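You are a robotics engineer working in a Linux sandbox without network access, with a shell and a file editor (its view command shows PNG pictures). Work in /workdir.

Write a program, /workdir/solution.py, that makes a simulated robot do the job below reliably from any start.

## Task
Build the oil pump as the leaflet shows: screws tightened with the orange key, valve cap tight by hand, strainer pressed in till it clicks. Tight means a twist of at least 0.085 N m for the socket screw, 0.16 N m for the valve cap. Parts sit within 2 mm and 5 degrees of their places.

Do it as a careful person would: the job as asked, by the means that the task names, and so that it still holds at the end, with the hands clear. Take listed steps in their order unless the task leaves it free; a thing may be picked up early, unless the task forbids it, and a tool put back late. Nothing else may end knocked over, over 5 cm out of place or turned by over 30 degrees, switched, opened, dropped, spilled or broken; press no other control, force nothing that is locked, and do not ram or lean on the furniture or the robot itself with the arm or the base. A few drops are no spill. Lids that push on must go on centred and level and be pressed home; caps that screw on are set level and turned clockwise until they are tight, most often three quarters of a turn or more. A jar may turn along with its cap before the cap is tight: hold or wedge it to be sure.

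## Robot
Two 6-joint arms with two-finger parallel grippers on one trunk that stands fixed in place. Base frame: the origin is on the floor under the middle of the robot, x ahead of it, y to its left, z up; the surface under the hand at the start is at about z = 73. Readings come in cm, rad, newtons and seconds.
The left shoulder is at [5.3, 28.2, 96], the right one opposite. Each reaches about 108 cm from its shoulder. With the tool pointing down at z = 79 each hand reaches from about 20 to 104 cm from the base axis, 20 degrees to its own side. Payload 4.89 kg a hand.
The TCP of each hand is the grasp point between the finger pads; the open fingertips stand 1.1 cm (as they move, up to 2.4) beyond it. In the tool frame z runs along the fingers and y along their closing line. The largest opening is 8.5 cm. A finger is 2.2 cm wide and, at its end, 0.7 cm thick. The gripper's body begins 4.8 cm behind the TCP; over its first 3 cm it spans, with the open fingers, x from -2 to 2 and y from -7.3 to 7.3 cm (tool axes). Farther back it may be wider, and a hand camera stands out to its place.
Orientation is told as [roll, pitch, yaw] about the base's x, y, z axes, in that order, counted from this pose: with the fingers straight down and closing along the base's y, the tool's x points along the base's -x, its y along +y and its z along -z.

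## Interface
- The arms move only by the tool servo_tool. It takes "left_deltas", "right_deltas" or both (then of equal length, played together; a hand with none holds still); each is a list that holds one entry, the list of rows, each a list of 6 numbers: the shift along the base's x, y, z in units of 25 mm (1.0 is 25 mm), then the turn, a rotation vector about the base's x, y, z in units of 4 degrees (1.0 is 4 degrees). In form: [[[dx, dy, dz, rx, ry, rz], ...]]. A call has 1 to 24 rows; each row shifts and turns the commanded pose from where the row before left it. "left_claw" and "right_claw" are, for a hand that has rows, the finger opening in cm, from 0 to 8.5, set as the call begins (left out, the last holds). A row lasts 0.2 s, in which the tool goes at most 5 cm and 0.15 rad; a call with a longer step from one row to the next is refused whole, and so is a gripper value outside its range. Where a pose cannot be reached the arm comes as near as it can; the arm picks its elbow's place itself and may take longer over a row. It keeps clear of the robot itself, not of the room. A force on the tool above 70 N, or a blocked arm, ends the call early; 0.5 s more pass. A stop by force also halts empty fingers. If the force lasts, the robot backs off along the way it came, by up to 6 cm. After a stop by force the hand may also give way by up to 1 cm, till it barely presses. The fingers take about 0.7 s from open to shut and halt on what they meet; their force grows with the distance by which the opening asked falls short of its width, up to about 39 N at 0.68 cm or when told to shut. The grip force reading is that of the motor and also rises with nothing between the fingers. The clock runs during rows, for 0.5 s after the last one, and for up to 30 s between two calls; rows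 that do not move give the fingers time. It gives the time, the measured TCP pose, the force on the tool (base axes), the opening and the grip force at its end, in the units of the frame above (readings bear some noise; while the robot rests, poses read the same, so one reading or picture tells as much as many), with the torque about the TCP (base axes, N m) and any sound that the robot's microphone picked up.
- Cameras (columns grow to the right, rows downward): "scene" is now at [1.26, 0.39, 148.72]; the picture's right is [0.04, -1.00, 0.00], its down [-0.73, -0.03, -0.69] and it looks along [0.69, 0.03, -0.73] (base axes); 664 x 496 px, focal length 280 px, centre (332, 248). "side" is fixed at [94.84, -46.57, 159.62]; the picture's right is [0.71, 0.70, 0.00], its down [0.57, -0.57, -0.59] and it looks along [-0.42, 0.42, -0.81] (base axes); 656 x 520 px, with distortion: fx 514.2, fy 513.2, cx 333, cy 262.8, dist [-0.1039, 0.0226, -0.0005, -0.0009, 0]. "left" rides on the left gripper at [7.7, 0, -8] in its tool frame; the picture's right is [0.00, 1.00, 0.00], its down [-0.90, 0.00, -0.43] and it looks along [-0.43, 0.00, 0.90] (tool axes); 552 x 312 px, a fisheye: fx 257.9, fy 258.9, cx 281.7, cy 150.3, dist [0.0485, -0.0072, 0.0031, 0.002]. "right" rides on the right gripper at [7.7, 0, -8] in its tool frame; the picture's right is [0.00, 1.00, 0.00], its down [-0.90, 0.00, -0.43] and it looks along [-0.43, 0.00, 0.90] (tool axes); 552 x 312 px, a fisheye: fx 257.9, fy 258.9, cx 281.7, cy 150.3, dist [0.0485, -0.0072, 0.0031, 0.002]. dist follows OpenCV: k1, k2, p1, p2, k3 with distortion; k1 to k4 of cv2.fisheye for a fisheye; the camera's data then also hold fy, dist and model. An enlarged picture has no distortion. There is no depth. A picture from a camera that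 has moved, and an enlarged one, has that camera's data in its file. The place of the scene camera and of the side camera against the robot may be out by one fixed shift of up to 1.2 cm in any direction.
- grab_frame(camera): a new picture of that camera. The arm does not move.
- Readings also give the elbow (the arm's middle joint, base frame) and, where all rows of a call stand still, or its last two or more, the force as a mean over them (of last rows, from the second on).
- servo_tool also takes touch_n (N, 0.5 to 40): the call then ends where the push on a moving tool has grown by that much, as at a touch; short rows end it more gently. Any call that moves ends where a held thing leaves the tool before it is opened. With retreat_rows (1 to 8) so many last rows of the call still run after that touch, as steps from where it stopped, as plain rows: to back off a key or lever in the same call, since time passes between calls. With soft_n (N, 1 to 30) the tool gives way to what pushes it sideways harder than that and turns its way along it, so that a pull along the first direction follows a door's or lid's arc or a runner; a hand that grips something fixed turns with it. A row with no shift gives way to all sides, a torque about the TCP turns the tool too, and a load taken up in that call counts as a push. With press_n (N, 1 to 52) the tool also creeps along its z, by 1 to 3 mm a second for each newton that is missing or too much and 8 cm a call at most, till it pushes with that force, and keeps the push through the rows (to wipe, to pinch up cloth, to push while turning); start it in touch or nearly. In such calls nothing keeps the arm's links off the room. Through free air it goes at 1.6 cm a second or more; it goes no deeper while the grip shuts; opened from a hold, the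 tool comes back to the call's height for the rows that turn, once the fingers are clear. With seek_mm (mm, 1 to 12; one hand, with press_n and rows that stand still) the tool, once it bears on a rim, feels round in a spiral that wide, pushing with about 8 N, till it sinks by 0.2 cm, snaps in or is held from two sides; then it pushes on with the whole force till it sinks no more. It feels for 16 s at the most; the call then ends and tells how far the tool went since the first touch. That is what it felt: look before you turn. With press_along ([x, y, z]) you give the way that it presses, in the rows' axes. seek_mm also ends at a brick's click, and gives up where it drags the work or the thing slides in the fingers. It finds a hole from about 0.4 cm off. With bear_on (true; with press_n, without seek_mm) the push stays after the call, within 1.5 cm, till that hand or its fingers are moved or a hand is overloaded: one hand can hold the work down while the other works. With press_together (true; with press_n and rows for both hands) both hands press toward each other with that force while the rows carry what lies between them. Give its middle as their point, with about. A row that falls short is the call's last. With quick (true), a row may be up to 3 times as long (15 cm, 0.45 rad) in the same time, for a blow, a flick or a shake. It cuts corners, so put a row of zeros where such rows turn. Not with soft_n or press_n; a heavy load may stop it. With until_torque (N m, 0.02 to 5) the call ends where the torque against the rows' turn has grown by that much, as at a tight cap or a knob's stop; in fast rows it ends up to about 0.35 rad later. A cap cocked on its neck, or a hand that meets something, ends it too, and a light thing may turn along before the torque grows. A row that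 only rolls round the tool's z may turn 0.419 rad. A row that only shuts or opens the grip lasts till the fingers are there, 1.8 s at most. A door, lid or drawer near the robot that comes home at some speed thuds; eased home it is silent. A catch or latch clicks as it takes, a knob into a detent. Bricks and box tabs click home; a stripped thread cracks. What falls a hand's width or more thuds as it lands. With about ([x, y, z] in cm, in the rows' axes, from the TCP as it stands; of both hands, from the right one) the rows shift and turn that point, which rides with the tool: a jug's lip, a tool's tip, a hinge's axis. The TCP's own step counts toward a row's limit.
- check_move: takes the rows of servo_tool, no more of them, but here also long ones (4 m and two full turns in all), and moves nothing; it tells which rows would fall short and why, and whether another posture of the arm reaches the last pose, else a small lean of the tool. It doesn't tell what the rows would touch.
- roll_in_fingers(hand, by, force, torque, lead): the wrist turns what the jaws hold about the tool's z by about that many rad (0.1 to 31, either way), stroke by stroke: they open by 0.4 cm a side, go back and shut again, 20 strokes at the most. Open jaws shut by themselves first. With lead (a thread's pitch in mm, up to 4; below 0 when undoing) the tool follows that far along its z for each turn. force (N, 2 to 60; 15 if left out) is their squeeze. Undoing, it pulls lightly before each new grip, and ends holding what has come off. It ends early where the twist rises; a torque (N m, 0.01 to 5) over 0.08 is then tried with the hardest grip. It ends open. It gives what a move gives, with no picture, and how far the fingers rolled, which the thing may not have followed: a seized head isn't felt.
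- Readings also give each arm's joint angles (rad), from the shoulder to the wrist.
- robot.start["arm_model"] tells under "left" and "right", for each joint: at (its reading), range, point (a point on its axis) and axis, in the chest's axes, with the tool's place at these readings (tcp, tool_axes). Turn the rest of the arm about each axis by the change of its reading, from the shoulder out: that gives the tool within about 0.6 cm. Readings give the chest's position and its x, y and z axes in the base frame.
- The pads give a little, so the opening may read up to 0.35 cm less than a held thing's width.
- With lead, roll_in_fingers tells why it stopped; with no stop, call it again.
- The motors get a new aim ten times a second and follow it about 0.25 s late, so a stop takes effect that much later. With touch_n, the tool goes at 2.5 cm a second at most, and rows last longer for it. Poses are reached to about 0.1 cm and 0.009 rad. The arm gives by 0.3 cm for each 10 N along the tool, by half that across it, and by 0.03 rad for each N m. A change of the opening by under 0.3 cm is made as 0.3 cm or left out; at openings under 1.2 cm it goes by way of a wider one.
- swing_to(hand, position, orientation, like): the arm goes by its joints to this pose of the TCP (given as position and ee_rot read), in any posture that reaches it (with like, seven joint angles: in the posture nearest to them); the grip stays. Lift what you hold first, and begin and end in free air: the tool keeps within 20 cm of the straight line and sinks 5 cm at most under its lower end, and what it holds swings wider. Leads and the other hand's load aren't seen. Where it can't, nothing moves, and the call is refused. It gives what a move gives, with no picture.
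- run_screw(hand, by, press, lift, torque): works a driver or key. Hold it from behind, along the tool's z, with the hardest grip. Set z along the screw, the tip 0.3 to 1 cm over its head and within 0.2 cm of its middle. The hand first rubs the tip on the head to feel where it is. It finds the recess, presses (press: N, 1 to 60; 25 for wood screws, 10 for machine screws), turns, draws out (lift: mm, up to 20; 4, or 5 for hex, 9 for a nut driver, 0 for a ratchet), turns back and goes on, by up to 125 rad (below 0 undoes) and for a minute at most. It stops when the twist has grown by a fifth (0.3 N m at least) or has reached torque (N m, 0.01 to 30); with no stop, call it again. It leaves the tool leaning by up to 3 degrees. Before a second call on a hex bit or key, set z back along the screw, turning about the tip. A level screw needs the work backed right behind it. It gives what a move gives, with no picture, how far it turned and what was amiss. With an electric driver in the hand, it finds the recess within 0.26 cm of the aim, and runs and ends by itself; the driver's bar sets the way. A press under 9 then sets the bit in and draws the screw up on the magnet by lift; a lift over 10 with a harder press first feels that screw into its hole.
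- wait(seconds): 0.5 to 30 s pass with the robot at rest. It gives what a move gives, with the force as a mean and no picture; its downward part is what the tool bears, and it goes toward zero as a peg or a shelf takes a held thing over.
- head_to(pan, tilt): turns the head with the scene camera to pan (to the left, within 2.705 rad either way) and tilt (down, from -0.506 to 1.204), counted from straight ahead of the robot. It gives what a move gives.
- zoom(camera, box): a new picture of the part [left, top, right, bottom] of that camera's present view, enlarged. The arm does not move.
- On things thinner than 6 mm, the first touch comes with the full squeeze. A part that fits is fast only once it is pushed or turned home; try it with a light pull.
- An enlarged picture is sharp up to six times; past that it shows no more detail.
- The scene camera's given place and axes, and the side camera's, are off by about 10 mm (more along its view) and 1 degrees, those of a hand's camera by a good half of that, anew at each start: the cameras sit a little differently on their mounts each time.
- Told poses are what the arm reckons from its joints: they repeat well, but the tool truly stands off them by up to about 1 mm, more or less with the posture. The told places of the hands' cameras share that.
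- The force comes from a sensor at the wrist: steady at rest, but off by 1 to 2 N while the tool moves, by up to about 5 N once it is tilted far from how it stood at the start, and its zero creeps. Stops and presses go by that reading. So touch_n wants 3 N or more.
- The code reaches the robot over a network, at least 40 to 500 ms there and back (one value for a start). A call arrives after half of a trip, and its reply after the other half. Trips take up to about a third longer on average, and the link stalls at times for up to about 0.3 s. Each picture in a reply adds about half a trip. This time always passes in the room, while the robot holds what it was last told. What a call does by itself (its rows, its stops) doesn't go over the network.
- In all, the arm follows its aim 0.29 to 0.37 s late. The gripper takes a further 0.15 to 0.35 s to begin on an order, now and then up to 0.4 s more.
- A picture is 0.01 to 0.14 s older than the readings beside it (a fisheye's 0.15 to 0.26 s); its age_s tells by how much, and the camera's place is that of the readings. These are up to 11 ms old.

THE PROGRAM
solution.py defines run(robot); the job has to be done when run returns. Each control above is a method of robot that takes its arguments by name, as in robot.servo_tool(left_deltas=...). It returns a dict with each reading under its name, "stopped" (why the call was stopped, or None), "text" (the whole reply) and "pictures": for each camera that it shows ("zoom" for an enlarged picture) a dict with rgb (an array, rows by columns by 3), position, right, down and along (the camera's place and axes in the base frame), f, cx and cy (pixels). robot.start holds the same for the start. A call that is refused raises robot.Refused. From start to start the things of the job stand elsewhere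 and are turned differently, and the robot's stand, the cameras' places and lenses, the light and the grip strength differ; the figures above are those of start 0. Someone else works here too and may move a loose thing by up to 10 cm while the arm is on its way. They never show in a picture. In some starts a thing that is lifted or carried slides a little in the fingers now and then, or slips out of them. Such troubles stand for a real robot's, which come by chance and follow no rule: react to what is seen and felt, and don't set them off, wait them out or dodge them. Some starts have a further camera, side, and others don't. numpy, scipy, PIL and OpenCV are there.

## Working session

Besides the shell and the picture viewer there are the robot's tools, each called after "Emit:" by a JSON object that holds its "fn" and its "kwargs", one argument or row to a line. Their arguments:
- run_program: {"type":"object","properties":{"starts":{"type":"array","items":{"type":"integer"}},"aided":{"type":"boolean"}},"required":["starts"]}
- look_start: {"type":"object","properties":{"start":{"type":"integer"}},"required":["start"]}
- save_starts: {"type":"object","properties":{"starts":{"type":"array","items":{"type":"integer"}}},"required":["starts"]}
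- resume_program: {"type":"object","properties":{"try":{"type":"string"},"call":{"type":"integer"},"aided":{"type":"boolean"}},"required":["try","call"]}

Start 0 reads:
clock: 0.0
left_position: [66.76, 25.46, 99.21]
left_ee_rot: [-0.002, -0.004, 0.002]
left_wrist_force: [0.0, 0.0, 0.0]
left_moment: [0.0, 0.0, 0.0]
left_width: 8.53
left_finger_force: 0.1
left_joint angles: [0.052, 0.344, 0.0, 1.553, 1.901, 1.571, 0.054]
left_elbow: [20.3, 40.59, 136.0]
right_position: [57.61, -32.69, 99.59]
right_ee_rot: [0.0, 0.002, 0.0]
right_wrist_force: [0.0, 0.0, 0.0]
right_moment: [0.0, 0.0, 0.0]
right_width: 8.53
right_finger_force: 0.0
right_joint angles: [-0.08, 0.101, 0.0, 1.848, 1.948, 1.571, -0.08]
right_elbow: [10.3, -41.6, 138.31]
chest position: [0.0, -0.02, 96.01]
chest axes: [[1.0, 0.0004, 0.0], [-0.0004, 1.0, 0.0], [0.0, 0.0, 1.0]]
head pan, tilt: [0.038, 0.813]
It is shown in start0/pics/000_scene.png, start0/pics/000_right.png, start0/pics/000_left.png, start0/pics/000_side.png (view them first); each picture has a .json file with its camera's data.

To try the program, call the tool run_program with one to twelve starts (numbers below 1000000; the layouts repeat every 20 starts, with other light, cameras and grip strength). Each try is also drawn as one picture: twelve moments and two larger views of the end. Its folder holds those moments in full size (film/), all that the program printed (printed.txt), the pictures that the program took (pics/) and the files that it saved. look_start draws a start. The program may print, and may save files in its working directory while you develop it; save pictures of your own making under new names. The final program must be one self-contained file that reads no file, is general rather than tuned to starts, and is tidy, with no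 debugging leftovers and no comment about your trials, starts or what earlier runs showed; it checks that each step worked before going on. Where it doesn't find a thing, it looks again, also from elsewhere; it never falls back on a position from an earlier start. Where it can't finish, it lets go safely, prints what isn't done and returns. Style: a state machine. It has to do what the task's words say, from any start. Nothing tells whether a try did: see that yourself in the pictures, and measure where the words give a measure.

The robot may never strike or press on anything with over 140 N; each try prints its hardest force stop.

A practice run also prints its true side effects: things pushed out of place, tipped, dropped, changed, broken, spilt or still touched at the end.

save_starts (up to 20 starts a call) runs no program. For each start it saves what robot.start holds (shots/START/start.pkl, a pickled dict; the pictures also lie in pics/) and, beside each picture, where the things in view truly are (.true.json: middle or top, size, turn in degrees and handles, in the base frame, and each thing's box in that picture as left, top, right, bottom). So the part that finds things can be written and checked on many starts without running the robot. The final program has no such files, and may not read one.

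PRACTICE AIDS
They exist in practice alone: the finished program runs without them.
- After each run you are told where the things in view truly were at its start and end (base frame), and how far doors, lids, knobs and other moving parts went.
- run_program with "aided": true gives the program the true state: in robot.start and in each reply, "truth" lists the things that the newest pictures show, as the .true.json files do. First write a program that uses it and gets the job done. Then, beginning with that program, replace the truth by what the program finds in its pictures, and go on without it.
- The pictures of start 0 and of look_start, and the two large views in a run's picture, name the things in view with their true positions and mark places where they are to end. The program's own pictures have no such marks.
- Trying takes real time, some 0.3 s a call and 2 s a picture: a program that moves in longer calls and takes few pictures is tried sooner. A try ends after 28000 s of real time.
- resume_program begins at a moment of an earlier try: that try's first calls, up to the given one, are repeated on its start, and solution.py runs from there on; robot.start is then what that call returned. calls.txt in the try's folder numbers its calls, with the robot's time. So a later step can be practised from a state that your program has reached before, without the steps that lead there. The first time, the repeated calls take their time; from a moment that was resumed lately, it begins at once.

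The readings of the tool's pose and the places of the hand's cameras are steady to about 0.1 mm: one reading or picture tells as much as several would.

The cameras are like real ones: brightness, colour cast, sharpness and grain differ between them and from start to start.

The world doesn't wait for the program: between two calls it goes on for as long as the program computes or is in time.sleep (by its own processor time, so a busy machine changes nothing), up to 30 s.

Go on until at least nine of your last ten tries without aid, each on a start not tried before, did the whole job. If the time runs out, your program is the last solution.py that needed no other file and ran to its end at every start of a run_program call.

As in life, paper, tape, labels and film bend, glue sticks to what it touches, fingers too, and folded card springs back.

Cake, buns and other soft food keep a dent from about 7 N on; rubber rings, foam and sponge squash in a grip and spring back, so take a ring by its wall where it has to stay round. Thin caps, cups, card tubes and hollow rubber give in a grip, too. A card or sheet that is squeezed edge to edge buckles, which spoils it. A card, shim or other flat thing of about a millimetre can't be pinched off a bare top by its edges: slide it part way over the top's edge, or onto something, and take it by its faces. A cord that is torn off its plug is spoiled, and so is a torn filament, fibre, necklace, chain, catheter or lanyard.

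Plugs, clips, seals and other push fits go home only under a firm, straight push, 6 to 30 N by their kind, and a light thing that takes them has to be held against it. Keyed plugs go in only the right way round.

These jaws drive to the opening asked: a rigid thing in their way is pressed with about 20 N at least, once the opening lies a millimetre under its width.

```bash
cd /workdir; ls -laR . | head -60; nproc; free -g; python3 -c "import cv2, scipy, numpy; print(cv2.__version__, scipy.__version__, numpy.__version__)"; python3 --version
```

```text
.:
total 16
drwxr-xr-x  4 agent agent 4096 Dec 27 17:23 .
drwxr-xr-x 22 root  root  4096 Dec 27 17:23 ..
drwxr-xr-x  2 agent agent 4096 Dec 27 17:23 pics
drwxr-xr-x  3 agent agent 4096 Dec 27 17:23 start0

./pics:
total 8
drwxr-xr-x 2 agent agent 4096 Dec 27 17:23 .
drwxr-xr-x 4 agent agent 4096 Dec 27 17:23 ..

./start0:
total 12
drwxr-xr-x 3 agent agent 4096 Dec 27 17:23 .
drwxr-xr-x 4 agent agent 4096 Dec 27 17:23 ..
drwxr-xr-x 2 agent agent 4096 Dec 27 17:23 pics

./start0/pics:
total 1576
drwxr-xr-x 2 agent agent   4096 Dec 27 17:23 .
drwxr-xr-x 3 agent agent   4096 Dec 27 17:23 ..
-rw-r--r-- 1 agent agent    268 Jan  1  1970 000_left.json
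-rw-r--r-- 1 agent agent 254438 Jan  1  1970 000_left.png
-rw-r--r-- 1 agent agent    267 Jan  1  1970 000_right.json
-rw-r--r-- 1 agent agent 228464 Jan  1  1970 000_right.png
-rw-r--r-- 1 agent agent    193 Jan  1  1970 000_scene.json
-rw-r--r-- 1 agent agent 538718 Jan  1  1970 000_scene.png
-rw-r--r-- 1 agent agent    276 Jan  1  1970 000_side.json
-rw-r--r-- 1 agent agent 560751 Jan  1  1970 000_side.png
2
               total        used        free      shared  buff/cache   available
Mem:               3           0           3           0           0           3
Swap:              0           0           0
4.12.0 1.16.1 2.3.5
Python 3.13.15
```

View /workdir/start0/pics/000_scene.png

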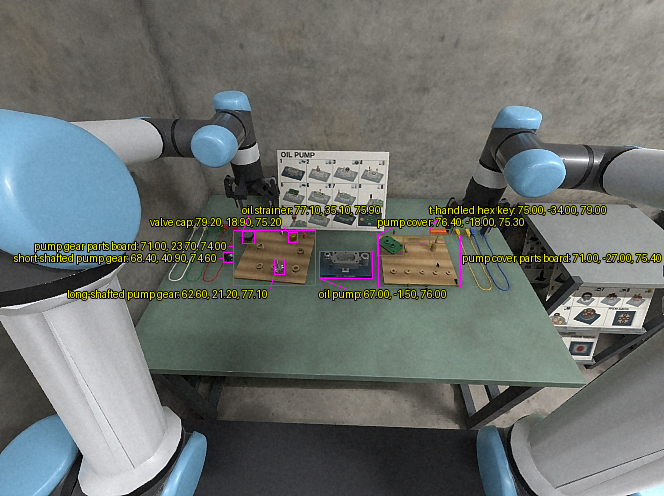

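View /workdir/start0/pics/000_right.png

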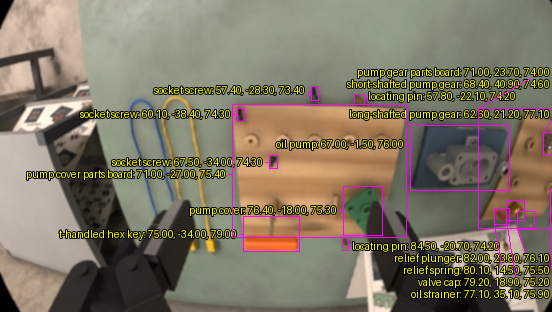

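View /workdir/start0/pics/000_left.png

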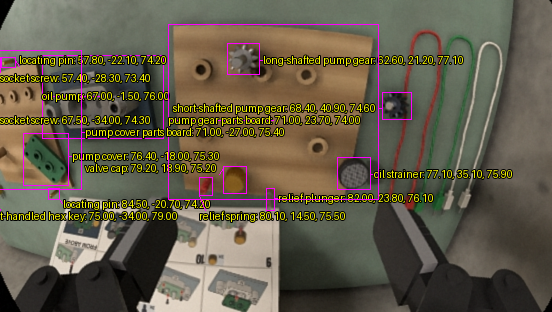

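View /workdir/start0/pics/000_side.png

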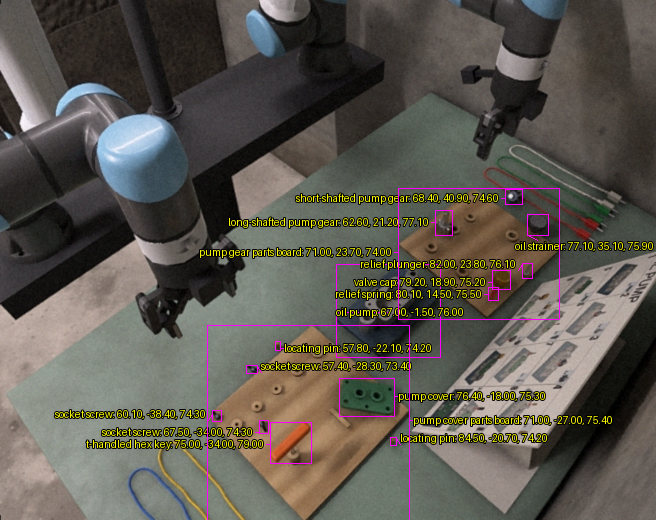

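Emit:
{"fn": "save_starts", "kwargs": {
  "starts": [0,1,2,3,4,5,6,7,8,9,10,11,12,13,14,15,16,17,18,19]
}}

```text
shots/0: start.pkl, pics/000_scene.true.json, pics/000_right.true.json, pics/000_left.true.json, pics/000_side.true.json
shots/1: start.pkl, pics/000_scene.true.json, pics/000_right.true.json, pics/000_left.true.json, pics/000_side.true.json
shots/2: start.pkl, pics/000_scene.true.json, pics/000_right.true.json, pics/000_left.true.json, pics/000_side.true.json
shots/3: start.pkl, pics/000_scene.true.json, pics/000_right.true.json, pics/000_left.true.json, pics/000_side.true.json
shots/4: start.pkl, pics/000_scene.true.json, pics/000_right.true.json, pics/000_left.true.json, pics/000_side.true.json
shots/5: start.pkl, pics/000_scene.true.json, pics/000_right.true.json, pics/000_left.true.json, pics/000_side.true.json
shots/6: start.pkl, pics/000_scene.true.json, pics/000_right.true.json, pics/000_left.true.json, pics/000_side.true.json
shots/7: start.pkl, pics/000_scene.true.json, pics/000_right.true.json, pics/000_left.true.json, pics/000_side.true.json
shots/8: start.pkl, pics/000_scene.true.json, pics/000_right.true.json, pics/000_left.true.json, pics/000_side.true.json
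shots/9: start.pkl, pics/000_scene.true.json, pics/000_right.true.json, pics/000_left.true.json, pics/000_side.true.json
shots/10: start.pkl, pics/000_scene.true.json, pics/000_right.true.json, pics/000_left.true.json, pics/000_side.true.json
shots/11: start.pkl, pics/000_scene.true.json, pics/000_right.true.json, pics/000_left.true.json, pics/000_side.true.json
shots/12: start.pkl, pics/000_scene.true.json, pics/000_right.true.json, pics/000_left.true.json, pics/000_side.true.json
shots/13: start.pkl, pics/000_scene.true.json, pics/000_right.true.json, pics/000_left.true.json, pics/000_side.true.json
shots/14: start.pkl, pics/000_scene.true.json, pics/000_right.true.json, pics/000_left.true.json, pics/000_side.true.json
shots/15: start.pkl, pics/000_scene.true.json, pics/000_right.true.json, pics/000_left.true.json, pics/000_side.true.json
shots/16: start.pkl, pics/000_scene.true.json, pics/000_right.true.json, pics/000_left.true.json, pics/000_side.true.json
shots/17: start.pkl, pics/000_scene.true.json, pics/000_right.true.json, pics/000_left.true.json, pics/000_side.true.json
shots/18: start.pkl, pics/000_scene.true.json, pics/000_right.true.json, pics/000_left.true.json, pics/000_side.true.json
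shots/19: start.pkl, pics/000_scene.true.json, pics/000_right.true.json, pics/000_left.true.json, pics/000_side.true.json
```

```bash
cd /workdir; cat start0/pics/*.json; ls -R shots | head -40; which gcc g++ cc; pip list 2>/dev/null
```

```text
{"position": [59.02, 25.44, 107.27], "right": [-0.0023, 1.0, 0.0006], "down": [0.9015, 0.0018, 0.4329], "along": [0.4329, 0.0015, -0.9015], "f": 257.9, "cx": 281.7, "cy": 150.3, "fy": 258.9, "dist": [0.0485, -0.0072, 0.0031, 0.002], "model": "fisheye", "age_s": 0.194}{"position": [49.85, -32.72, 107.53], "right": [-0.0, 1.0, 0.0014], "down": [0.9032, -0.0006, 0.4294], "along": [0.4294, 0.0013, -0.9032], "f": 257.9, "cx": 281.7, "cy": 150.3, "fy": 258.9, "dist": [0.0485, -0.0072, 0.0031, 0.002], "model": "fisheye", "age_s": 0.188}{"position": [1.26, 0.39, 148.72], "right": [0.0392, -0.9992, 0.0], "down": [-0.7255, -0.0285, -0.6876], "along": [0.6871, 0.027, -0.7261], "f": 280.1, "cx": 332.0, "cy": 248.0, "age_s": 0.132}{"position": [94.84, -46.57, 159.62], "right": [0.7096, 0.7046, 0.0], "down": [0.5681, -0.5721, -0.5916], "along": [-0.4168, 0.4198, -0.8063], "f": 514.2, "cx": 333.0, "cy": 262.8, "fy": 513.2, "dist": [-0.1039, 0.0226, -0.0005, -0.0009, 0], "model": "radial", "age_s": 0.104}shots:
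0
1
10
11
12
13
14
15
16
17
18
19
2
3
4
5
6
7
8
9

shots/0:
pics
start.pkl

shots/0/pics:
000_left.json
000_left.png
000_left.true.json
000_right.json
000_right.png
000_right.true.json
000_scene.json
000_scene.png
000_scene.true.json
000_side.json
000_side.png
000_side.true.json
which: no gcc in (/usr/local/sbin:/usr/local/bin:/usr/sbin:/usr/bin:/sbin:/bin)
which: no g++ in (/usr/local/sbin:/usr/local/bin:/usr/sbin:/usr/bin:/sbin:/bin)
which: no cc in (/usr/local/sbin:/usr/local/bin:/usr/sbin:/usr/bin:/sbin:/bin)
```

```bash
cd /workdir; python3 -c "
import pickle, json
s=pickle.load(open('shots/0/start.pkl','rb'))
for k,v in s.items():
    if k=='pictures':
        for c,p in v.items(): print(c,{a:(b.shape if a=='rgb' else b) for a,b in p.items()})
    else: print(k,repr(v))
"; for c in scene left right side; do echo; cat shots/0/pics/000_$c.true.json; done; python3 -c "
import pkgutil; print([m.name for m in pkgutil.iter_modules() if 'site-packages' in str(m.module_finder)])"
```

```text
stopped None
text 'clock: 0.0\nleft_position: [66.76, 25.46, 99.21]\nleft_ee_rot: [-0.002, -0.004, 0.002]\nleft_wrist_force: [0.0, 0.0, 0.0]\nleft_moment: [0.0, 0.0, 0.0]\nleft_width: 8.53\nleft_finger_force: 0.1\nleft_joint angles: [0.052, 0.344, 0.0, 1.553, 1.901, 1.571, 0.054]\nleft_elbow: [20.3, 40.59, 136.0]\nright_position: [57.61, -32.69, 99.59]\nright_ee_rot: [0.0, 0.002, 0.0]\nright_wrist_force: [0.0, 0.0, 0.0]\nright_moment: [0.0, 0.0, 0.0]\nright_width: 8.53\nright_finger_force: 0.0\nright_joint angles: [-0.08, 0.101, 0.0, 1.848, 1.948, 1.571, -0.08]\nright_elbow: [10.3, -41.6, 138.31]\nchest position: [0.0, -0.02, 96.01]\nchest axes: [[1.0, 0.0004, 0.0], [-0.0004, 1.0, 0.0], [0.0, 0.0, 1.0]]\nhead pan, tilt: [0.038, 0.813]'
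clock 0.0
left_position [66.76, 25.46, 99.21]
left_ee_rot [-0.002, -0.004, 0.002]
left_wrist_force [0.0, 0.0, 0.0]
left_moment [0.0, 0.0, 0.0]
left_width 8.53
left_finger_force 0.1
left_joint angles [0.052, 0.344, 0.0, 1.553, 1.901, 1.571, 0.054]
left_elbow [20.3, 40.59, 136.0]
right_position [57.61, -32.69, 99.59]
right_ee_rot [0.0, 0.002, 0.0]
right_wrist_force [0.0, 0.0, 0.0]
right_moment [0.0, 0.0, 0.0]
right_width 8.53
right_finger_force 0.0
right_joint angles [-0.08, 0.101, 0.0, 1.848, 1.948, 1.571, -0.08]
right_elbow [10.3, -41.6, 138.31]
chest position [0.0, -0.02, 96.01]
chest axes [[1.0, 0.0004, 0.0], [-0.0004, 1.0, 0.0], [0.0, 0.0, 1.0]]
head pan, tilt [0.038, 0.813]
scene {'position': array([  1.26,   0.39, 148.72]), 'right': array([ 0.0392, -0.9992,  0.    ]), 'down': array([-0.7255, -0.0285, -0.6876]), 'along': array([ 0.6871,  0.027 , -0.7261]), 'f': 280.1, 'cx': 332.0, 'cy': 248.0, 'age_s': 0.132, 'rgb': (496, 664, 3)}
right {'position': array([ 49.85, -32.72, 107.53]), 'right': array([-0.    ,  1.    ,  0.0014]), 'down': array([ 9.032e-01, -6.000e-04,  4.294e-01]), 'along': array([ 0.4294,  0.0013, -0.9032]), 'f': 257.9, 'cx': 281.7, 'cy': 150.3, 'fy': 258.9, 'dist': array([ 0.0485, -0.0072,  0.0031,  0.002 ]), 'model': 'fisheye', 'age_s': 0.188, 'rgb': (312, 552, 3)}
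left {'position': array([ 59.02,  25.44, 107.27]), 'right': array([-2.3e-03,  1.0e+00,  6.0e-04]), 'down': array([0.9015, 0.0018, 0.4329]), 'along': array([ 0.4329,  0.0015, -0.9015]), 'f': 257.9, 'cx': 281.7, 'cy': 150.3, 'fy': 258.9, 'dist': array([ 0.0485, -0.0072,  0.0031,  0.002 ]), 'model': 'fisheye', 'age_s': 0.194, 'rgb': (312, 552, 3)}
side {'position': array([ 94.84, -46.57, 159.62]), 'right': array([0.7096, 0.7046, 0.    ]), 'down': array([ 0.5681, -0.5721, -0.5916]), 'along': array([-0.4168,  0.4198, -0.8063]), 'f': 514.2, 'cx': 333.0, 'cy': 262.8, 'fy': 513.2, 'dist': array([-0.1039,  0.0226, -0.0005, -0.0009,  0.    ]), 'model': 'radial', 'age_s': 0.104, 'rgb': (520, 656, 3)}
arm_model {'left': {'at': [0.05149, 0.34453, 0.0, 1.55387, 1.90119, 1.56992, 0.05341], 'range': [[-2.96706, 2.96706], [-1.65806, 1.95477], [0.0, 0.0], [0.03491, 2.86234], [-1.15192, 4.76475], [-2.96706, 2.96706], [-3.05433, 3.05433]], 'point': [[6.0, 42.0, 0.0], [5.29, 28.22, 0.0], [5.29, 28.22, 0.0], [20.3, 40.56, 40.0], [57.36, 38.65, 27.39], [56.71, 25.97, 27.39], [66.72, 25.44, 17.42]], 'axis': [[0.0, 0.0, -1.0], [0.0515, 0.9987, 0.0], [0.0, 0.0, 0.0], [0.0515, 0.9987, 0.0], [-0.0515, -0.9987, 0.0], [0.9987, -0.0515, 0.0028], [-0.0028, 0.001, 1.0]], 'slides': [False, False, False, False, False, False, False], 'tcp': [66.76, 25.43, 3.21], 'tool_axes': [[-1.0, -0.002, -0.0028], [-0.002, 1.0, -0.001], [0.0028, -0.001, -1.0]]}, 'right': {'at': [-0.08029, 0.10071, 0.0, 1.84813, 1.94796, 1.5708, -0.07959], 'range': [[-2.96706, 2.96706], [-1.65806, 1.95477], [0.0, 0.0], [0.03491, 2.86234], [-1.15192, 4.76475], [-2.96706, 2.96706], [-3.05433, 3.05433]], 'point': [[6.0, -42.0, 0.0], [7.11, -28.24, 0.0], [7.11, -28.24, 0.0], [10.32, -41.65, 42.28], [46.63, -44.57, 27.82], [47.65, -31.91, 27.82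], [57.61, -32.71, 17.81]], 'axis': [[0.0, 0.0, 1.0], [0.0802, 0.9968, 0.0], [0.0, 0.0, 0.0], [0.0802, 0.9968, 0.0], [-0.0802, -0.9968, 0.0], [-0.9968, 0.0802, 0.0009], [-0.0009, 0.0001, -1.0]], 'slides': [False, False, False, False, False, False, False], 'tcp': [57.6, -32.71, 3.6], 'tool_axes': [[-1.0, 0.0007, 0.0009], [0.0007, 1.0, 0.0001], [-0.0009, 0.0001, -1.0]]}}

{"time_s": 0.0, "things": [{"name": "oil pump", "centre": [67.0, -1.5, 76.0], "size": [18.0, 11.0, 6.0], "yaw": -90.0, "tilt": 0, "foot_top_z": [73.0, 79.0], "box": [319, 251, 372, 278]}, {"name": "long-shafted pump gear", "centre": [62.6, 21.2, 77.1], "size": [3.5, 3.4, 6.4], "yaw": 131.0, "tilt": 0, "foot_top_z": [73.9, 80.3], "box": [274, 259, 284, 274]}, {"name": "short-shafted pump gear", "centre": [68.4, 40.9, 74.6], "size": [3.5, 3.4, 4.2], "yaw": -164.0, "tilt": 125, "foot_top_z": [71.4, 77.8], "box": [223, 252, 233, 262]}, {"name": "locating pin", "centre": [57.8, -22.1, 74.2], "size": [0.8, 0.8, 2.4], "yaw": 164.0, "tilt": 0, "foot_top_z": [73.0, 75.4]}, {"name": "locating pin", "centre": [84.5, -20.7, 74.2], "size": [0.8, 0.8, 2.4], "yaw": -145.0, "tilt": 0, "foot_top_z": [73.0, 75.4]}, {"name": "pump cover", "centre": [76.4, -18.0, 75.3], "size": [9.2, 5.6, 1.3], "yaw": -143.0, "tilt": 11, "foot_top_z": [73.7, 76.9], "box": [377, 235, 403, 255]}, {"name": "relief plunger", "centre": [82.0, 23.8, 76.1], "size": [1.2, 1.2, 4.4], "yaw": 108.0, "tilt": 0, "foot_top_z": [73.9, 78.3]}, {"name": "relief spring", "centre": [80.1, 14.5, 75.5], "size": [1.1, 1.1, 3.2], "yaw": 42.0, "tilt": 0, "foot_top_z": [73.9, 77.1]}, {"name": "socket screw", "centre": [57.4, -28.3, 73.4], "size": [1.0, 1.0, 1.9], "yaw": -118.0, "tilt": 79, "foot_top_z": [72.6, 74.2]}, {"name": "socket screw", "centre": [67.5, -34.0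, 74.3], "size": [1.0, 1.0, 1.9], "yaw": 39.0, "tilt": 79, "foot_top_z": [73.5, 75.1]}, {"name": "socket screw", "centre": [60.1, -38.4, 74.3], "size": [1.0, 1.0, 1.9], "yaw": 126.0, "tilt": 79, "foot_top_z": [73.5, 75.1]}, {"name": "valve cap", "centre": [79.2, 18.9, 75.2], "size": [3.0, 3.0, 2.6], "yaw": -146.0, "tilt": 0, "foot_top_z": [73.9, 76.5], "box": [288, 232, 297, 242]}, {"name": "oil strainer", "centre": [77.1, 35.1, 75.9], "size": [4.2, 4.2, 4.0], "yaw": 12.0, "tilt": 0, "foot_top_z": [73.9, 77.9], "box": [242, 231, 254, 243]}, {"name": "t-handled hex key", "centre": [75.0, -34.0, 79.0], "size": [7.2, 1.6, 10.2], "yaw": -90.0, "tilt": 0, "foot_top_z": [73.9, 84.1], "box": [429, 229, 449, 243]}, {"name": "pump gear parts board", "centre": [71.0, 23.7, 74.0], "size": [25.0, 24.0, 1.9], "yaw": -94.0, "tilt": 0, "foot_top_z": [73.0, 74.9], "box": [233, 230, 315, 285]}, {"name": "pump cover parts board", "centre": [71.0, -27.0, 75.4], "size": [25.0, 24.0, 4.9], "yaw": -90.0, "tilt": 0, "foot_top_z": [73.0, 77.9], "box": [378, 235, 460, 287]}]}
{"time_s": 0.0, "things": [{"name": "oil pump", "centre": [67.0, -1.5, 76.0], "size": [18.0, 11.0, 6.0], "yaw": -90.0, "tilt": 0, "foot_top_z": [73.0, 79.0], "box": [42, 55, 163, 138]}, {"name": "long-shafted pump gear", "centre": [62.6, 21.2, 77.1], "size": [3.5, 3.4, 6.4], "yaw": 131.0, "tilt": 0, "foot_top_z": [73.9, 80.3], "box": [227, 43, 259, 74]}, {"name": "short-shafted pump gear", "centre": [68.4, 40.9, 74.6], "size": [3.5, 3.4, 4.2], "yaw": -164.0, "tilt": 125, "foot_top_z": [71.4, 77.8], "box": [382, 92, 411, 119]}, {"name": "locating pin", "centre": [57.8, -22.1, 74.2], "size": [0.8, 0.8, 2.4], "yaw": 164.0, "tilt": 0, "foot_top_z": [73.0, 75.4], "box": [1, 57, 15, 67]}, {"name": "locating pin", "centre": [84.5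, -20.7, 74.2], "size": [0.8, 0.8, 2.4], "yaw": -145.0, "tilt": 0, "foot_top_z": [73.0, 75.4], "box": [48, 188, 59, 199]}, {"name": "pump cover", "centre": [76.4, -18.0, 75.3], "size": [9.2, 5.6, 1.3], "yaw": -143.0, "tilt": 11, "foot_top_z": [73.7, 76.9], "box": [23, 133, 68, 185]}, {"name": "relief plunger", "centre": [82.0, 23.8, 76.1], "size": [1.2, 1.2, 4.4], "yaw": 108.0, "tilt": 0, "foot_top_z": [73.9, 78.3], "box": [266, 188, 274, 210]}, {"name": "relief spring", "centre": [80.1, 14.5, 75.5], "size": [1.1, 1.1, 3.2], "yaw": 42.0, "tilt": 0, "foot_top_z": [73.9, 77.1], "box": [199, 177, 212, 195]}, {"name": "socket screw", "centre": [57.4, -28.3, 73.4], "size": [1.0, 1.0, 1.9], "yaw": -118.0, "tilt": 79, "foot_top_z": [72.6, 74.2], "box": [-9, 57, 0, 71]}, {"name": "socket screw", "centre": [67.5, -34.0, 74.3], "size": [1.0, 1.0, 1.9], "yaw": 39.0, "tilt": 79, "foot_top_z": [73.5, 75.1], "box": [-13, 113, -6, 123]}, {"name": "socket screw", "centre": [60.1, -38.4, 74.3], "size": [1.0, 1.0, 1.9], "yaw": 126.0, "tilt": 79, "foot_top_z": [73.5, 75.1]}, {"name": "valve cap", "centre": [79.2, 18.9, 75.2], "size": [3.0, 3.0, 2.6], "yaw": -146.0, "tilt": 0, "foot_top_z": [73.9, 76.5], "box": [223, 166, 246, 193]}, {"name": "oil strainer", "centre": [77.1, 35.1, 75.9], "size": [4.2, 4.2, 4.0], "yaw": 12.0, "tilt": 0, "foot_top_z": [73.9, 77.9], "box": [337, 157, 370, 189]}, {"name": "t-handled hex key", "centre": [75.0, -34.0, 79.0], "size": [7.2, 1.6, 10.2], "yaw": -90.0, "tilt": 0, "foot_top_z": [73.9, 84.1], "box": [-29, 157, -8, 179]}, {"name": "pump gear parts board", "centre": [71.0, 23.7, 74.0], "size": [25.0, 24.0, 1.9], "yaw": -94.0, "tilt": 0, "foot_top_z": [73.0, 74.9], "box": [168, 24, 378, 199]}, {"name": "pump cover parts board", "centre": [71.0, -27.0, 75.4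], "size": [25.0, 24.0, 4.9], "yaw": -90.0, "tilt": 0, "foot_top_z": [73.0, 77.9], "box": [-28, 50, 81, 189]}]}
{"time_s": 0.0, "things": [{"name": "oil pump", "centre": [67.0, -1.5, 76.0], "size": [18.0, 11.0, 6.0], "yaw": -90.0, "tilt": 0, "foot_top_z": [73.0, 79.0], "box": [410, 125, 509, 190]}, {"name": "long-shafted pump gear", "centre": [62.6, 21.2, 77.1], "size": [3.5, 3.4, 6.4], "yaw": 131.0, "tilt": 0, "foot_top_z": [73.9, 80.3], "box": [543, 132, 570, 155]}, {"name": "short-shafted pump gear", "centre": [68.4, 40.9, 74.6], "size": [3.5, 3.4, 4.2], "yaw": -164.0, "tilt": 125, "foot_top_z": [71.4, 77.8], "box": [573, 156, 587, 172]}, {"name": "locating pin", "centre": [57.8, -22.1, 74.2], "size": [0.8, 0.8, 2.4], "yaw": 164.0, "tilt": 0, "foot_top_z": [73.0, 75.4], "box": [354, 94, 364, 104]}, {"name": "locating pin", "centre": [84.5, -20.7, 74.2], "size": [0.8, 0.8, 2.4], "yaw": -145.0, "tilt": 0, "foot_top_z": [73.0, 75.4], "box": [342, 237, 348, 250]}, {"name": "pump cover", "centre": [76.4, -18.0, 75.3], "size": [9.2, 5.6, 1.3], "yaw": -143.0, "tilt": 11, "foot_top_z": [73.7, 76.9], "box": [343, 186, 382, 235]}, {"name": "relief plunger", "centre": [82.0, 23.8, 76.1], "size": [1.2, 1.2, 4.4], "yaw": 108.0, "tilt": 0, "foot_top_z": [73.9, 78.3], "box": [517, 211, 534, 229]}, {"name": "relief spring", "centre": [80.1, 14.5, 75.5], "size": [1.1, 1.1, 3.2], "yaw": 42.0, "tilt": 0, "foot_top_z": [73.9, 77.1], "box": [494, 208, 509, 224]}, {"name": "socket screw", "centre": [57.4, -28.3, 73.4], "size": [1.0, 1.0, 1.9], "yaw": -118.0, "tilt": 79, "foot_top_z": [72.6, 74.2], "box": [311, 86, 318, 100]}, {"name": "socket screw", "centre": [67.5, -34.0, 74.3], "size": [1.0, 1.0, 1.9], "yaw": 39.0, "tilt": 79, "foot_top_z": [73.5, 75.1], "box": [269, 155, 277, 168]}, {"name":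 "socket screw", "centre": [60.1, -38.4, 74.3], "size": [1.0, 1.0, 1.9], "yaw": 126.0, "tilt": 79, "foot_top_z": [73.5, 75.1], "box": [237, 108, 244, 121]}, {"name": "valve cap", "centre": [79.2, 18.9, 75.2], "size": [3.0, 3.0, 2.6], "yaw": -146.0, "tilt": 0, "foot_top_z": [73.9, 76.5], "box": [506, 200, 524, 220]}, {"name": "oil strainer", "centre": [77.1, 35.1, 75.9], "size": [4.2, 4.2, 4.0], "yaw": 12.0, "tilt": 0, "foot_top_z": [73.9, 77.9], "box": [550, 189, 570, 212]}, {"name": "t-handled hex key", "centre": [75.0, -34.0, 79.0], "size": [7.2, 1.6, 10.2], "yaw": -90.0, "tilt": 0, "foot_top_z": [73.9, 84.1], "box": [243, 216, 299, 251]}, {"name": "pump gear parts board", "centre": [71.0, 23.7, 74.0], "size": [25.0, 24.0, 1.9], "yaw": -94.0, "tilt": 0, "foot_top_z": [73.0, 74.9], "box": [478, 108, 582, 228]}, {"name": "pump cover parts board", "centre": [71.0, -27.0, 75.4], "size": [25.0, 24.0, 4.9], "yaw": -90.0, "tilt": 0, "foot_top_z": [73.0, 77.9], "box": [232, 104, 406, 237]}]}
{"time_s": 0.0, "things": [{"name": "oil pump", "centre": [67.0, -1.5, 76.0], "size": [18.0, 11.0, 6.0], "yaw": -90.0, "tilt": 0, "foot_top_z": [73.0, 79.0], "box": [336, 264, 440, 357]}, {"name": "long-shafted pump gear", "centre": [62.6, 21.2, 77.1], "size": [3.5, 3.4, 6.4], "yaw": 131.0, "tilt": 0, "foot_top_z": [73.9, 80.3], "box": [435, 210, 452, 235]}, {"name": "short-shafted pump gear", "centre": [68.4, 40.9, 74.6], "size": [3.5, 3.4, 4.2], "yaw": -164.0, "tilt": 125, "foot_top_z": [71.4, 77.8], "box": [505, 189, 522, 204]}, {"name": "locating pin", "centre": [57.8, -22.1, 74.2], "size": [0.8, 0.8, 2.4], "yaw": 164.0, "tilt": 0, "foot_top_z": [73.0, 75.4], "box": [275, 341, 280, 350]}, {"name": "locating pin", "centre": [84.5, -20.7, 74.2], "size": [0.8, 0.8, 2.4], "yaw": -145.0, "tilt":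 0, "foot_top_z": [73.0, 75.4], "box": [390, 437, 396, 445]}, {"name": "pump cover", "centre": [76.4, -18.0, 75.3], "size": [9.2, 5.6, 1.3], "yaw": -143.0, "tilt": 11, "foot_top_z": [73.7, 76.9], "box": [339, 378, 394, 416]}, {"name": "relief plunger", "centre": [82.0, 23.8, 76.1], "size": [1.2, 1.2, 4.4], "yaw": 108.0, "tilt": 0, "foot_top_z": [73.9, 78.3], "box": [522, 263, 532, 278]}, {"name": "relief spring", "centre": [80.1, 14.5, 75.5], "size": [1.1, 1.1, 3.2], "yaw": 42.0, "tilt": 0, "foot_top_z": [73.9, 77.1], "box": [488, 287, 498, 300]}, {"name": "socket screw", "centre": [57.4, -28.3, 73.4], "size": [1.0, 1.0, 1.9], "yaw": -118.0, "tilt": 79, "foot_top_z": [72.6, 74.2], "box": [246, 365, 257, 373]}, {"name": "socket screw", "centre": [67.5, -34.0, 74.3], "size": [1.0, 1.0, 1.9], "yaw": 39.0, "tilt": 79, "foot_top_z": [73.5, 75.1], "box": [259, 420, 268, 433]}, {"name": "socket screw", "centre": [60.1, -38.4, 74.3], "size": [1.0, 1.0, 1.9], "yaw": 126.0, "tilt": 79, "foot_top_z": [73.5, 75.1], "box": [212, 410, 221, 421]}, {"name": "valve cap", "centre": [79.2, 18.9, 75.2], "size": [3.0, 3.0, 2.6], "yaw": -146.0, "tilt": 0, "foot_top_z": [73.9, 76.5], "box": [492, 270, 510, 289]}, {"name": "oil strainer", "centre": [77.1, 35.1, 75.9], "size": [4.2, 4.2, 4.0], "yaw": 12.0, "tilt": 0, "foot_top_z": [73.9, 77.9], "box": [527, 214, 548, 235]}, {"name": "t-handled hex key", "centre": [75.0, -34.0, 79.0], "size": [7.2, 1.6, 10.2], "yaw": -90.0, "tilt": 0, "foot_top_z": [73.9, 84.1], "box": [270, 422, 311, 463]}, {"name": "pump gear parts board", "centre": [71.0, 23.7, 74.0], "size": [25.0, 24.0, 1.9], "yaw": -94.0, "tilt": 0, "foot_top_z": [73.0, 74.9], "box": [398, 188, 559, 319]}, {"name": "pump cover parts board", "centre": [71.0, -27.0, 75.4], "size": [25.0, 24.0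, 4.9], "yaw": -90.0, "tilt": 0, "foot_top_z": [73.0, 77.9], "box": [207, 325, 409, 521]}]}['OpenGL', 'PIL', 'absl', 'etils', 'fsspec', 'glfw', 'importlib_resources', 'mujoco', 'numpy', 'scipy', 'typing_extensions', 'zipp']
```

```bash
cd /workdir; cat > tab.py <<'E'
import json,glob,sys,pickle
for s in map(int,sys.argv[1:]):
    things={}
    for f in glob.glob(f'shots/{s}/pics/*.true.json'):
        for t in json.load(open(f))['things']:
            things[(t['name'],tuple(t['centre']))]=t
    st=pickle.load(open(f'shots/{s}/start.pkl','rb'))
    print('== start',s,st['left_position'],st['right_position'],st['chest position'],list(st['pictures']), st['head pan, tilt'])
    for k,t in sorted(things.items()):
        print('  %-26s'%t['name'],t['centre'],t['size'],t['yaw'],t['tilt'],{a:b for a,b in t.items() if a not in('name','centre','size','yaw','tilt','box','foot_top_z')} or '')
E
python3 tab.py 1 2 3 4 5 6 7 8 9
```

```text
== start 1 [60.92, 19.95, 103.99] [50.37, -24.55, 108.16] [-0.01, 0.02, 96.0] ['scene', 'right', 'left', 'side'] [0.091, 0.848]
  locating pin               [71.7, -13.6, 75.1] [0.8, 0.8, 2.4] -56.0 0 
  locating pin               [77.7, -26.8, 75.1] [0.8, 0.8, 2.4] -28.0 0 
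  long-shafted pump gear     [57.9, 14.4, 76.2] [3.5, 3.4, 6.4] 67.0 0 
  oil pump                   [69.6, -1.9, 76.0] [18.0, 11.0, 6.0] -2.0 0 
  oil strainer               [76.6, 42.5, 75.0] [4.2, 4.2, 4.0] 4.0 0 
  pump cover                 [81.2, -13.5, 74.8] [9.2, 5.6, 1.3] -176.0 9 
  pump cover parts board     [71.0, -22.0, 75.4] [25.0, 24.0, 4.9] -90.0 0 
  pump gear parts board      [71.0, 29.0, 74.0] [25.0, 24.0, 1.9] -90.0 0 
  relief plunger             [77.8, 14.2, 75.2] [1.2, 1.2, 4.4] -13.0 0 
  relief spring              [79.6, 34.0, 75.5] [1.1, 1.1, 3.2] -101.0 0 
  short-shafted pump gear    [85.9, 17.3, 74.8] [3.5, 3.4, 4.2] 74.0 84 
  socket screw               [56.0, -27.4, 73.4] [1.0, 1.0, 1.9] 116.0 79 
  socket screw               [61.5, -32.6, 74.3] [1.0, 1.0, 1.9] -23.0 79 
  socket screw               [67.3, -21.7, 74.3] [1.0, 1.0, 1.9] -173.0 79 
  t-handled hex key          [75.0, -29.0, 79.0] [7.2, 1.6, 10.2] -90.0 0 
  valve cap                  [86.0, 28.4, 74.5] [3.0, 3.0, 2.6] 87.0 90 
== start 2 [59.01, 30.8, 102.29] [54.61, -12.75, 105.41] [0.0, -0.01, 95.99] ['scene', 'right', 'left', 'side'] [-0.007, 0.86]
  locating pin               [59.8, -19.4, 75.1] [0.8, 0.8, 2.4] 145.0 0 
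  locating pin               [82.1, -9.6, 75.1] [0.8, 0.8, 2.4] 84.0 0 
  long-shafted pump gear     [63.2, 43.4, 76.2] [3.5, 3.4, 6.4] 108.0 0 
  oil pump                   [62.8, 4.4, 76.0] [18.0, 11.0, 6.0] 23.0 0 
  oil strainer               [70.7, 40.5, 75.9] [4.2, 4.2, 4.0] 16.0 0 
  pump cover                 [72.8, -11.1, 74.8] [9.2, 5.6, 1.3] 35.0 11 
  pump gear parts board      [70.5, 30.0, 74.0] [25.0, 24.0, 1.9] -87.0 0 Traceback (most recent call last):
  File "/workdir/tab.py", line 10, in <module>
    print('  %-26s'%t['name'],t['centre'],t['size'],t['yaw'],t['tilt'],{a:b for a,b in t.items() if a not in('name','centre','size','yaw','tilt','box','foot_top_z')} or '')
                                          ~^^^^^^^^
KeyError: 'size'
```

```bash
cd /workdir; python3 tab.py 10 11 12 13 14 15 16 17 18 19
```

```text
== start 10 [58.4, 30.88, 102.88] [53.7, -16.09, 98.2] [0.01, 0.0, 96.01] ['scene', 'right', 'left', 'side'] [0.112, 0.874]
  locating pin               [56.5, -31.4, 75.1] [0.8, 0.8, 2.4] 73.0 0 
  locating pin               [73.2, -7.2, 74.2] [0.8, 0.8, 2.4] 51.0 0 
  long-shafted pump gear     [53.5, 30.5, 76.2] [3.5, 3.4, 6.4] -22.0 0 
  oil pump                   [56.2, 3.6, 76.0] [18.0, 11.0, 6.0] -112.0 0 
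  oil strainer               [71.9, 39.2, 75.9] [4.2, 4.2, 4.0] 76.0 0 
  pump cover                 [71.0, -19.3, 75.3] [9.2, 5.6, 1.3] 171.0 0 
  pump cover parts board     [66.0, -22.0, 75.4] [25.0, 24.0, 4.9] -90.0 0 
  pump gear parts board      [66.7, 29.0, 74.0] [25.0, 24.0, 1.9] -86.0 0 
  relief plunger             [77.7, 25.4, 76.1] [1.2, 1.2, 4.4] 58.0 0 
  relief spring              [71.9, 28.1, 75.5] [1.1, 1.1, 3.2] -135.0 0 
  short-shafted pump gear    [55.0, 40.5, 76.0] [3.5, 3.4, 4.2] -17.0 0 
  socket screw               [55.8, -25.9, 74.3] [1.0, 1.0, 1.9] 33.0 79 
  socket screw               [56.4, -19.6, 74.3] [1.0, 1.0, 1.9] 36.0 79 
  socket screw               [63.6, -32.8, 74.3] [1.0, 1.0, 1.9] 82.0 79 
  t-handled hex key          [70.0, -29.0, 79.0] [7.2, 1.6, 10.2] -90.0 0 
  valve cap                  [75.8, 33.0, 75.2] [3.0, 3.0, 2.6] 103.0 0 
== start 11 [66.64, 39.61, 100.35] [61.66, -24.62, 100.02] [-0.01, 0.0, 95.99] ['scene', 'right', 'left', 'side'] [0.04, 0.799]
  locating pin               [67.1, -7.5, 75.1] [0.8, 0.8, 2.4] 153.0 0 
  locating pin               [74.9, -18.6, 75.1] [0.8, 0.8, 2.4] 48.0 0 
  long-shafted pump gear     [73.9, 37.7, 77.1] [3.5, 3.4, 6.4] 173.0 0 
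  oil pump                   [66.9, 9.4, 76.0] [18.0, 11.0, 6.0] 71.0 0 
  oil strainer               [85.2, 48.1, 75.9] [4.2, 4.2, 4.0] 174.0 0 
  pump cover                 [80.7, -7.0, 75.2] [9.2, 5.6, 1.3] 17.0 11 
  pump cover parts board     [77.6, -16.4, 75.4] [25.0, 24.0, 4.9] -86.0 0 
  pump gear parts board      [76.5, 36.5, 74.0] [25.0, 24.0, 1.9] -90.0 0 
  relief plunger             [72.7, 45.5, 76.1] [1.2, 1.2, 4.4] 21.0 0 
  relief spring              [64.8, 42.6, 75.5] [1.1, 1.1, 3.2] -144.0 0 
  short-shafted pump gear    [84.6, 26.4, 76.0] [3.5, 3.4, 4.2] 12.0 0 
  socket screw               [62.9, -30.1, 73.4] [1.0, 1.0, 1.9] 93.0 79 
  socket screw               [73.3, -12.7, 74.3] [1.0, 1.0, 1.9] 80.0 79 
  socket screw               [76.9, -24.7, 74.3] [1.0, 1.0, 1.9] -39.0 79 
  t-handled hex key          [82.1, -23.1, 79.0] [7.2, 1.6, 10.2] -86.0 0 
  valve cap                  [86.1, 40.4, 75.2] [3.0, 3.0, 2.6] -15.0 0 
== start 12 [67.85, 31.46, 103.4] [57.14, -22.27, 104.65] [0.01, 0.0, 96.0] ['scene', 'right', 'left', 'side'] [0.086, 0.82]
  locating pin               [69.3, -2.0, 74.2] [0.8, 0.8, 2.4] -82.0 0 
  locating pin               [69.8, -15.7, 75.1] [0.8, 0.8, 2.4] 17.0 0 
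  long-shafted pump gear     [60.2, 24.9, 77.1] [3.5, 3.4, 6.4] 123.0 0 
  oil pump                   [63.9, 10.5, 76.0] [18.0, 11.0, 6.0] -90.0 0 
  oil strainer               [69.2, 45.0, 75.9] [4.2, 4.2, 4.0] -171.0 0 
  pump cover                 [79.1, -7.5, 75.0] [9.2, 5.6, 1.3] 123.0 10 
  pump cover parts board     [71.0, -17.0, 75.4] [25.0, 24.0, 4.9] -90.0 0 
  pump gear parts board      [71.0, 34.0, 74.0] [25.0, 24.0, 1.9] -90.0 0 
  relief plunger             [67.5, 37.6, 76.1] [1.2, 1.2, 4.4] -77.0 0 
  relief spring              [76.8, 19.6, 73.5] [1.1, 1.1, 3.2] -176.0 90 
  short-shafted pump gear    [78.4, 34.4, 76.0] [3.5, 3.4, 4.2] 151.0 0 
  socket screw               [57.6, -15.5, 73.4] [1.0, 1.0, 1.9] 139.0 79 
  socket screw               [66.4, -25.5, 74.3] [1.0, 1.0, 1.9] -84.0 79 
  socket screw               [69.9, -26.8, 74.3] [1.0, 1.0, 1.9] 151.0 79 
  t-handled hex key          [75.0, -24.0, 79.0] [7.2, 1.6, 10.2] -90.0 0 
  valve cap                  [84.3, 38.7, 74.8] [3.0, 3.0, 2.6] -86.0 24 
== start 13 [63.18, 20.94, 99.06] [65.61, -44.9, 108.28] [0.01, 0.01, 96.01] ['scene', 'right', 'left', 'side'] [-0.033, 0.906]
  locating pin               [51.5, -43.2, 75.1] [0.8, 0.8, 2.4] -103.0 0 
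  locating pin               [69.5, -46.3, 74.2] [0.8, 0.8, 2.4] -31.0 0 
  long-shafted pump gear     [64.9, 38.8, 74.5] [3.5, 3.4, 6.4] -133.0 107 
  oil pump                   [51.9, -5.7, 76.0] [18.0, 11.0, 6.0] 25.0 0 
  oil strainer               [65.7, 19.7, 75.9] [4.2, 4.2, 4.0] 143.0 0 
  pump cover                 [52.1, -21.7, 75.1] [9.2, 5.6, 1.3] 49.0 12 
  pump gear parts board      [61.6, 19.8, 74.0] [25.0, 24.0, 1.9] -94.0 0 Traceback (most recent call last):
  File "/workdir/tab.py", line 10, in <module>
    print('  %-26s'%t['name'],t['centre'],t['size'],t['yaw'],t['tilt'],{a:b for a,b in t.items() if a not in('name','centre','size','yaw','tilt','box','foot_top_z')} or '')
                                          ~^^^^^^^^
KeyError: 'size'
```

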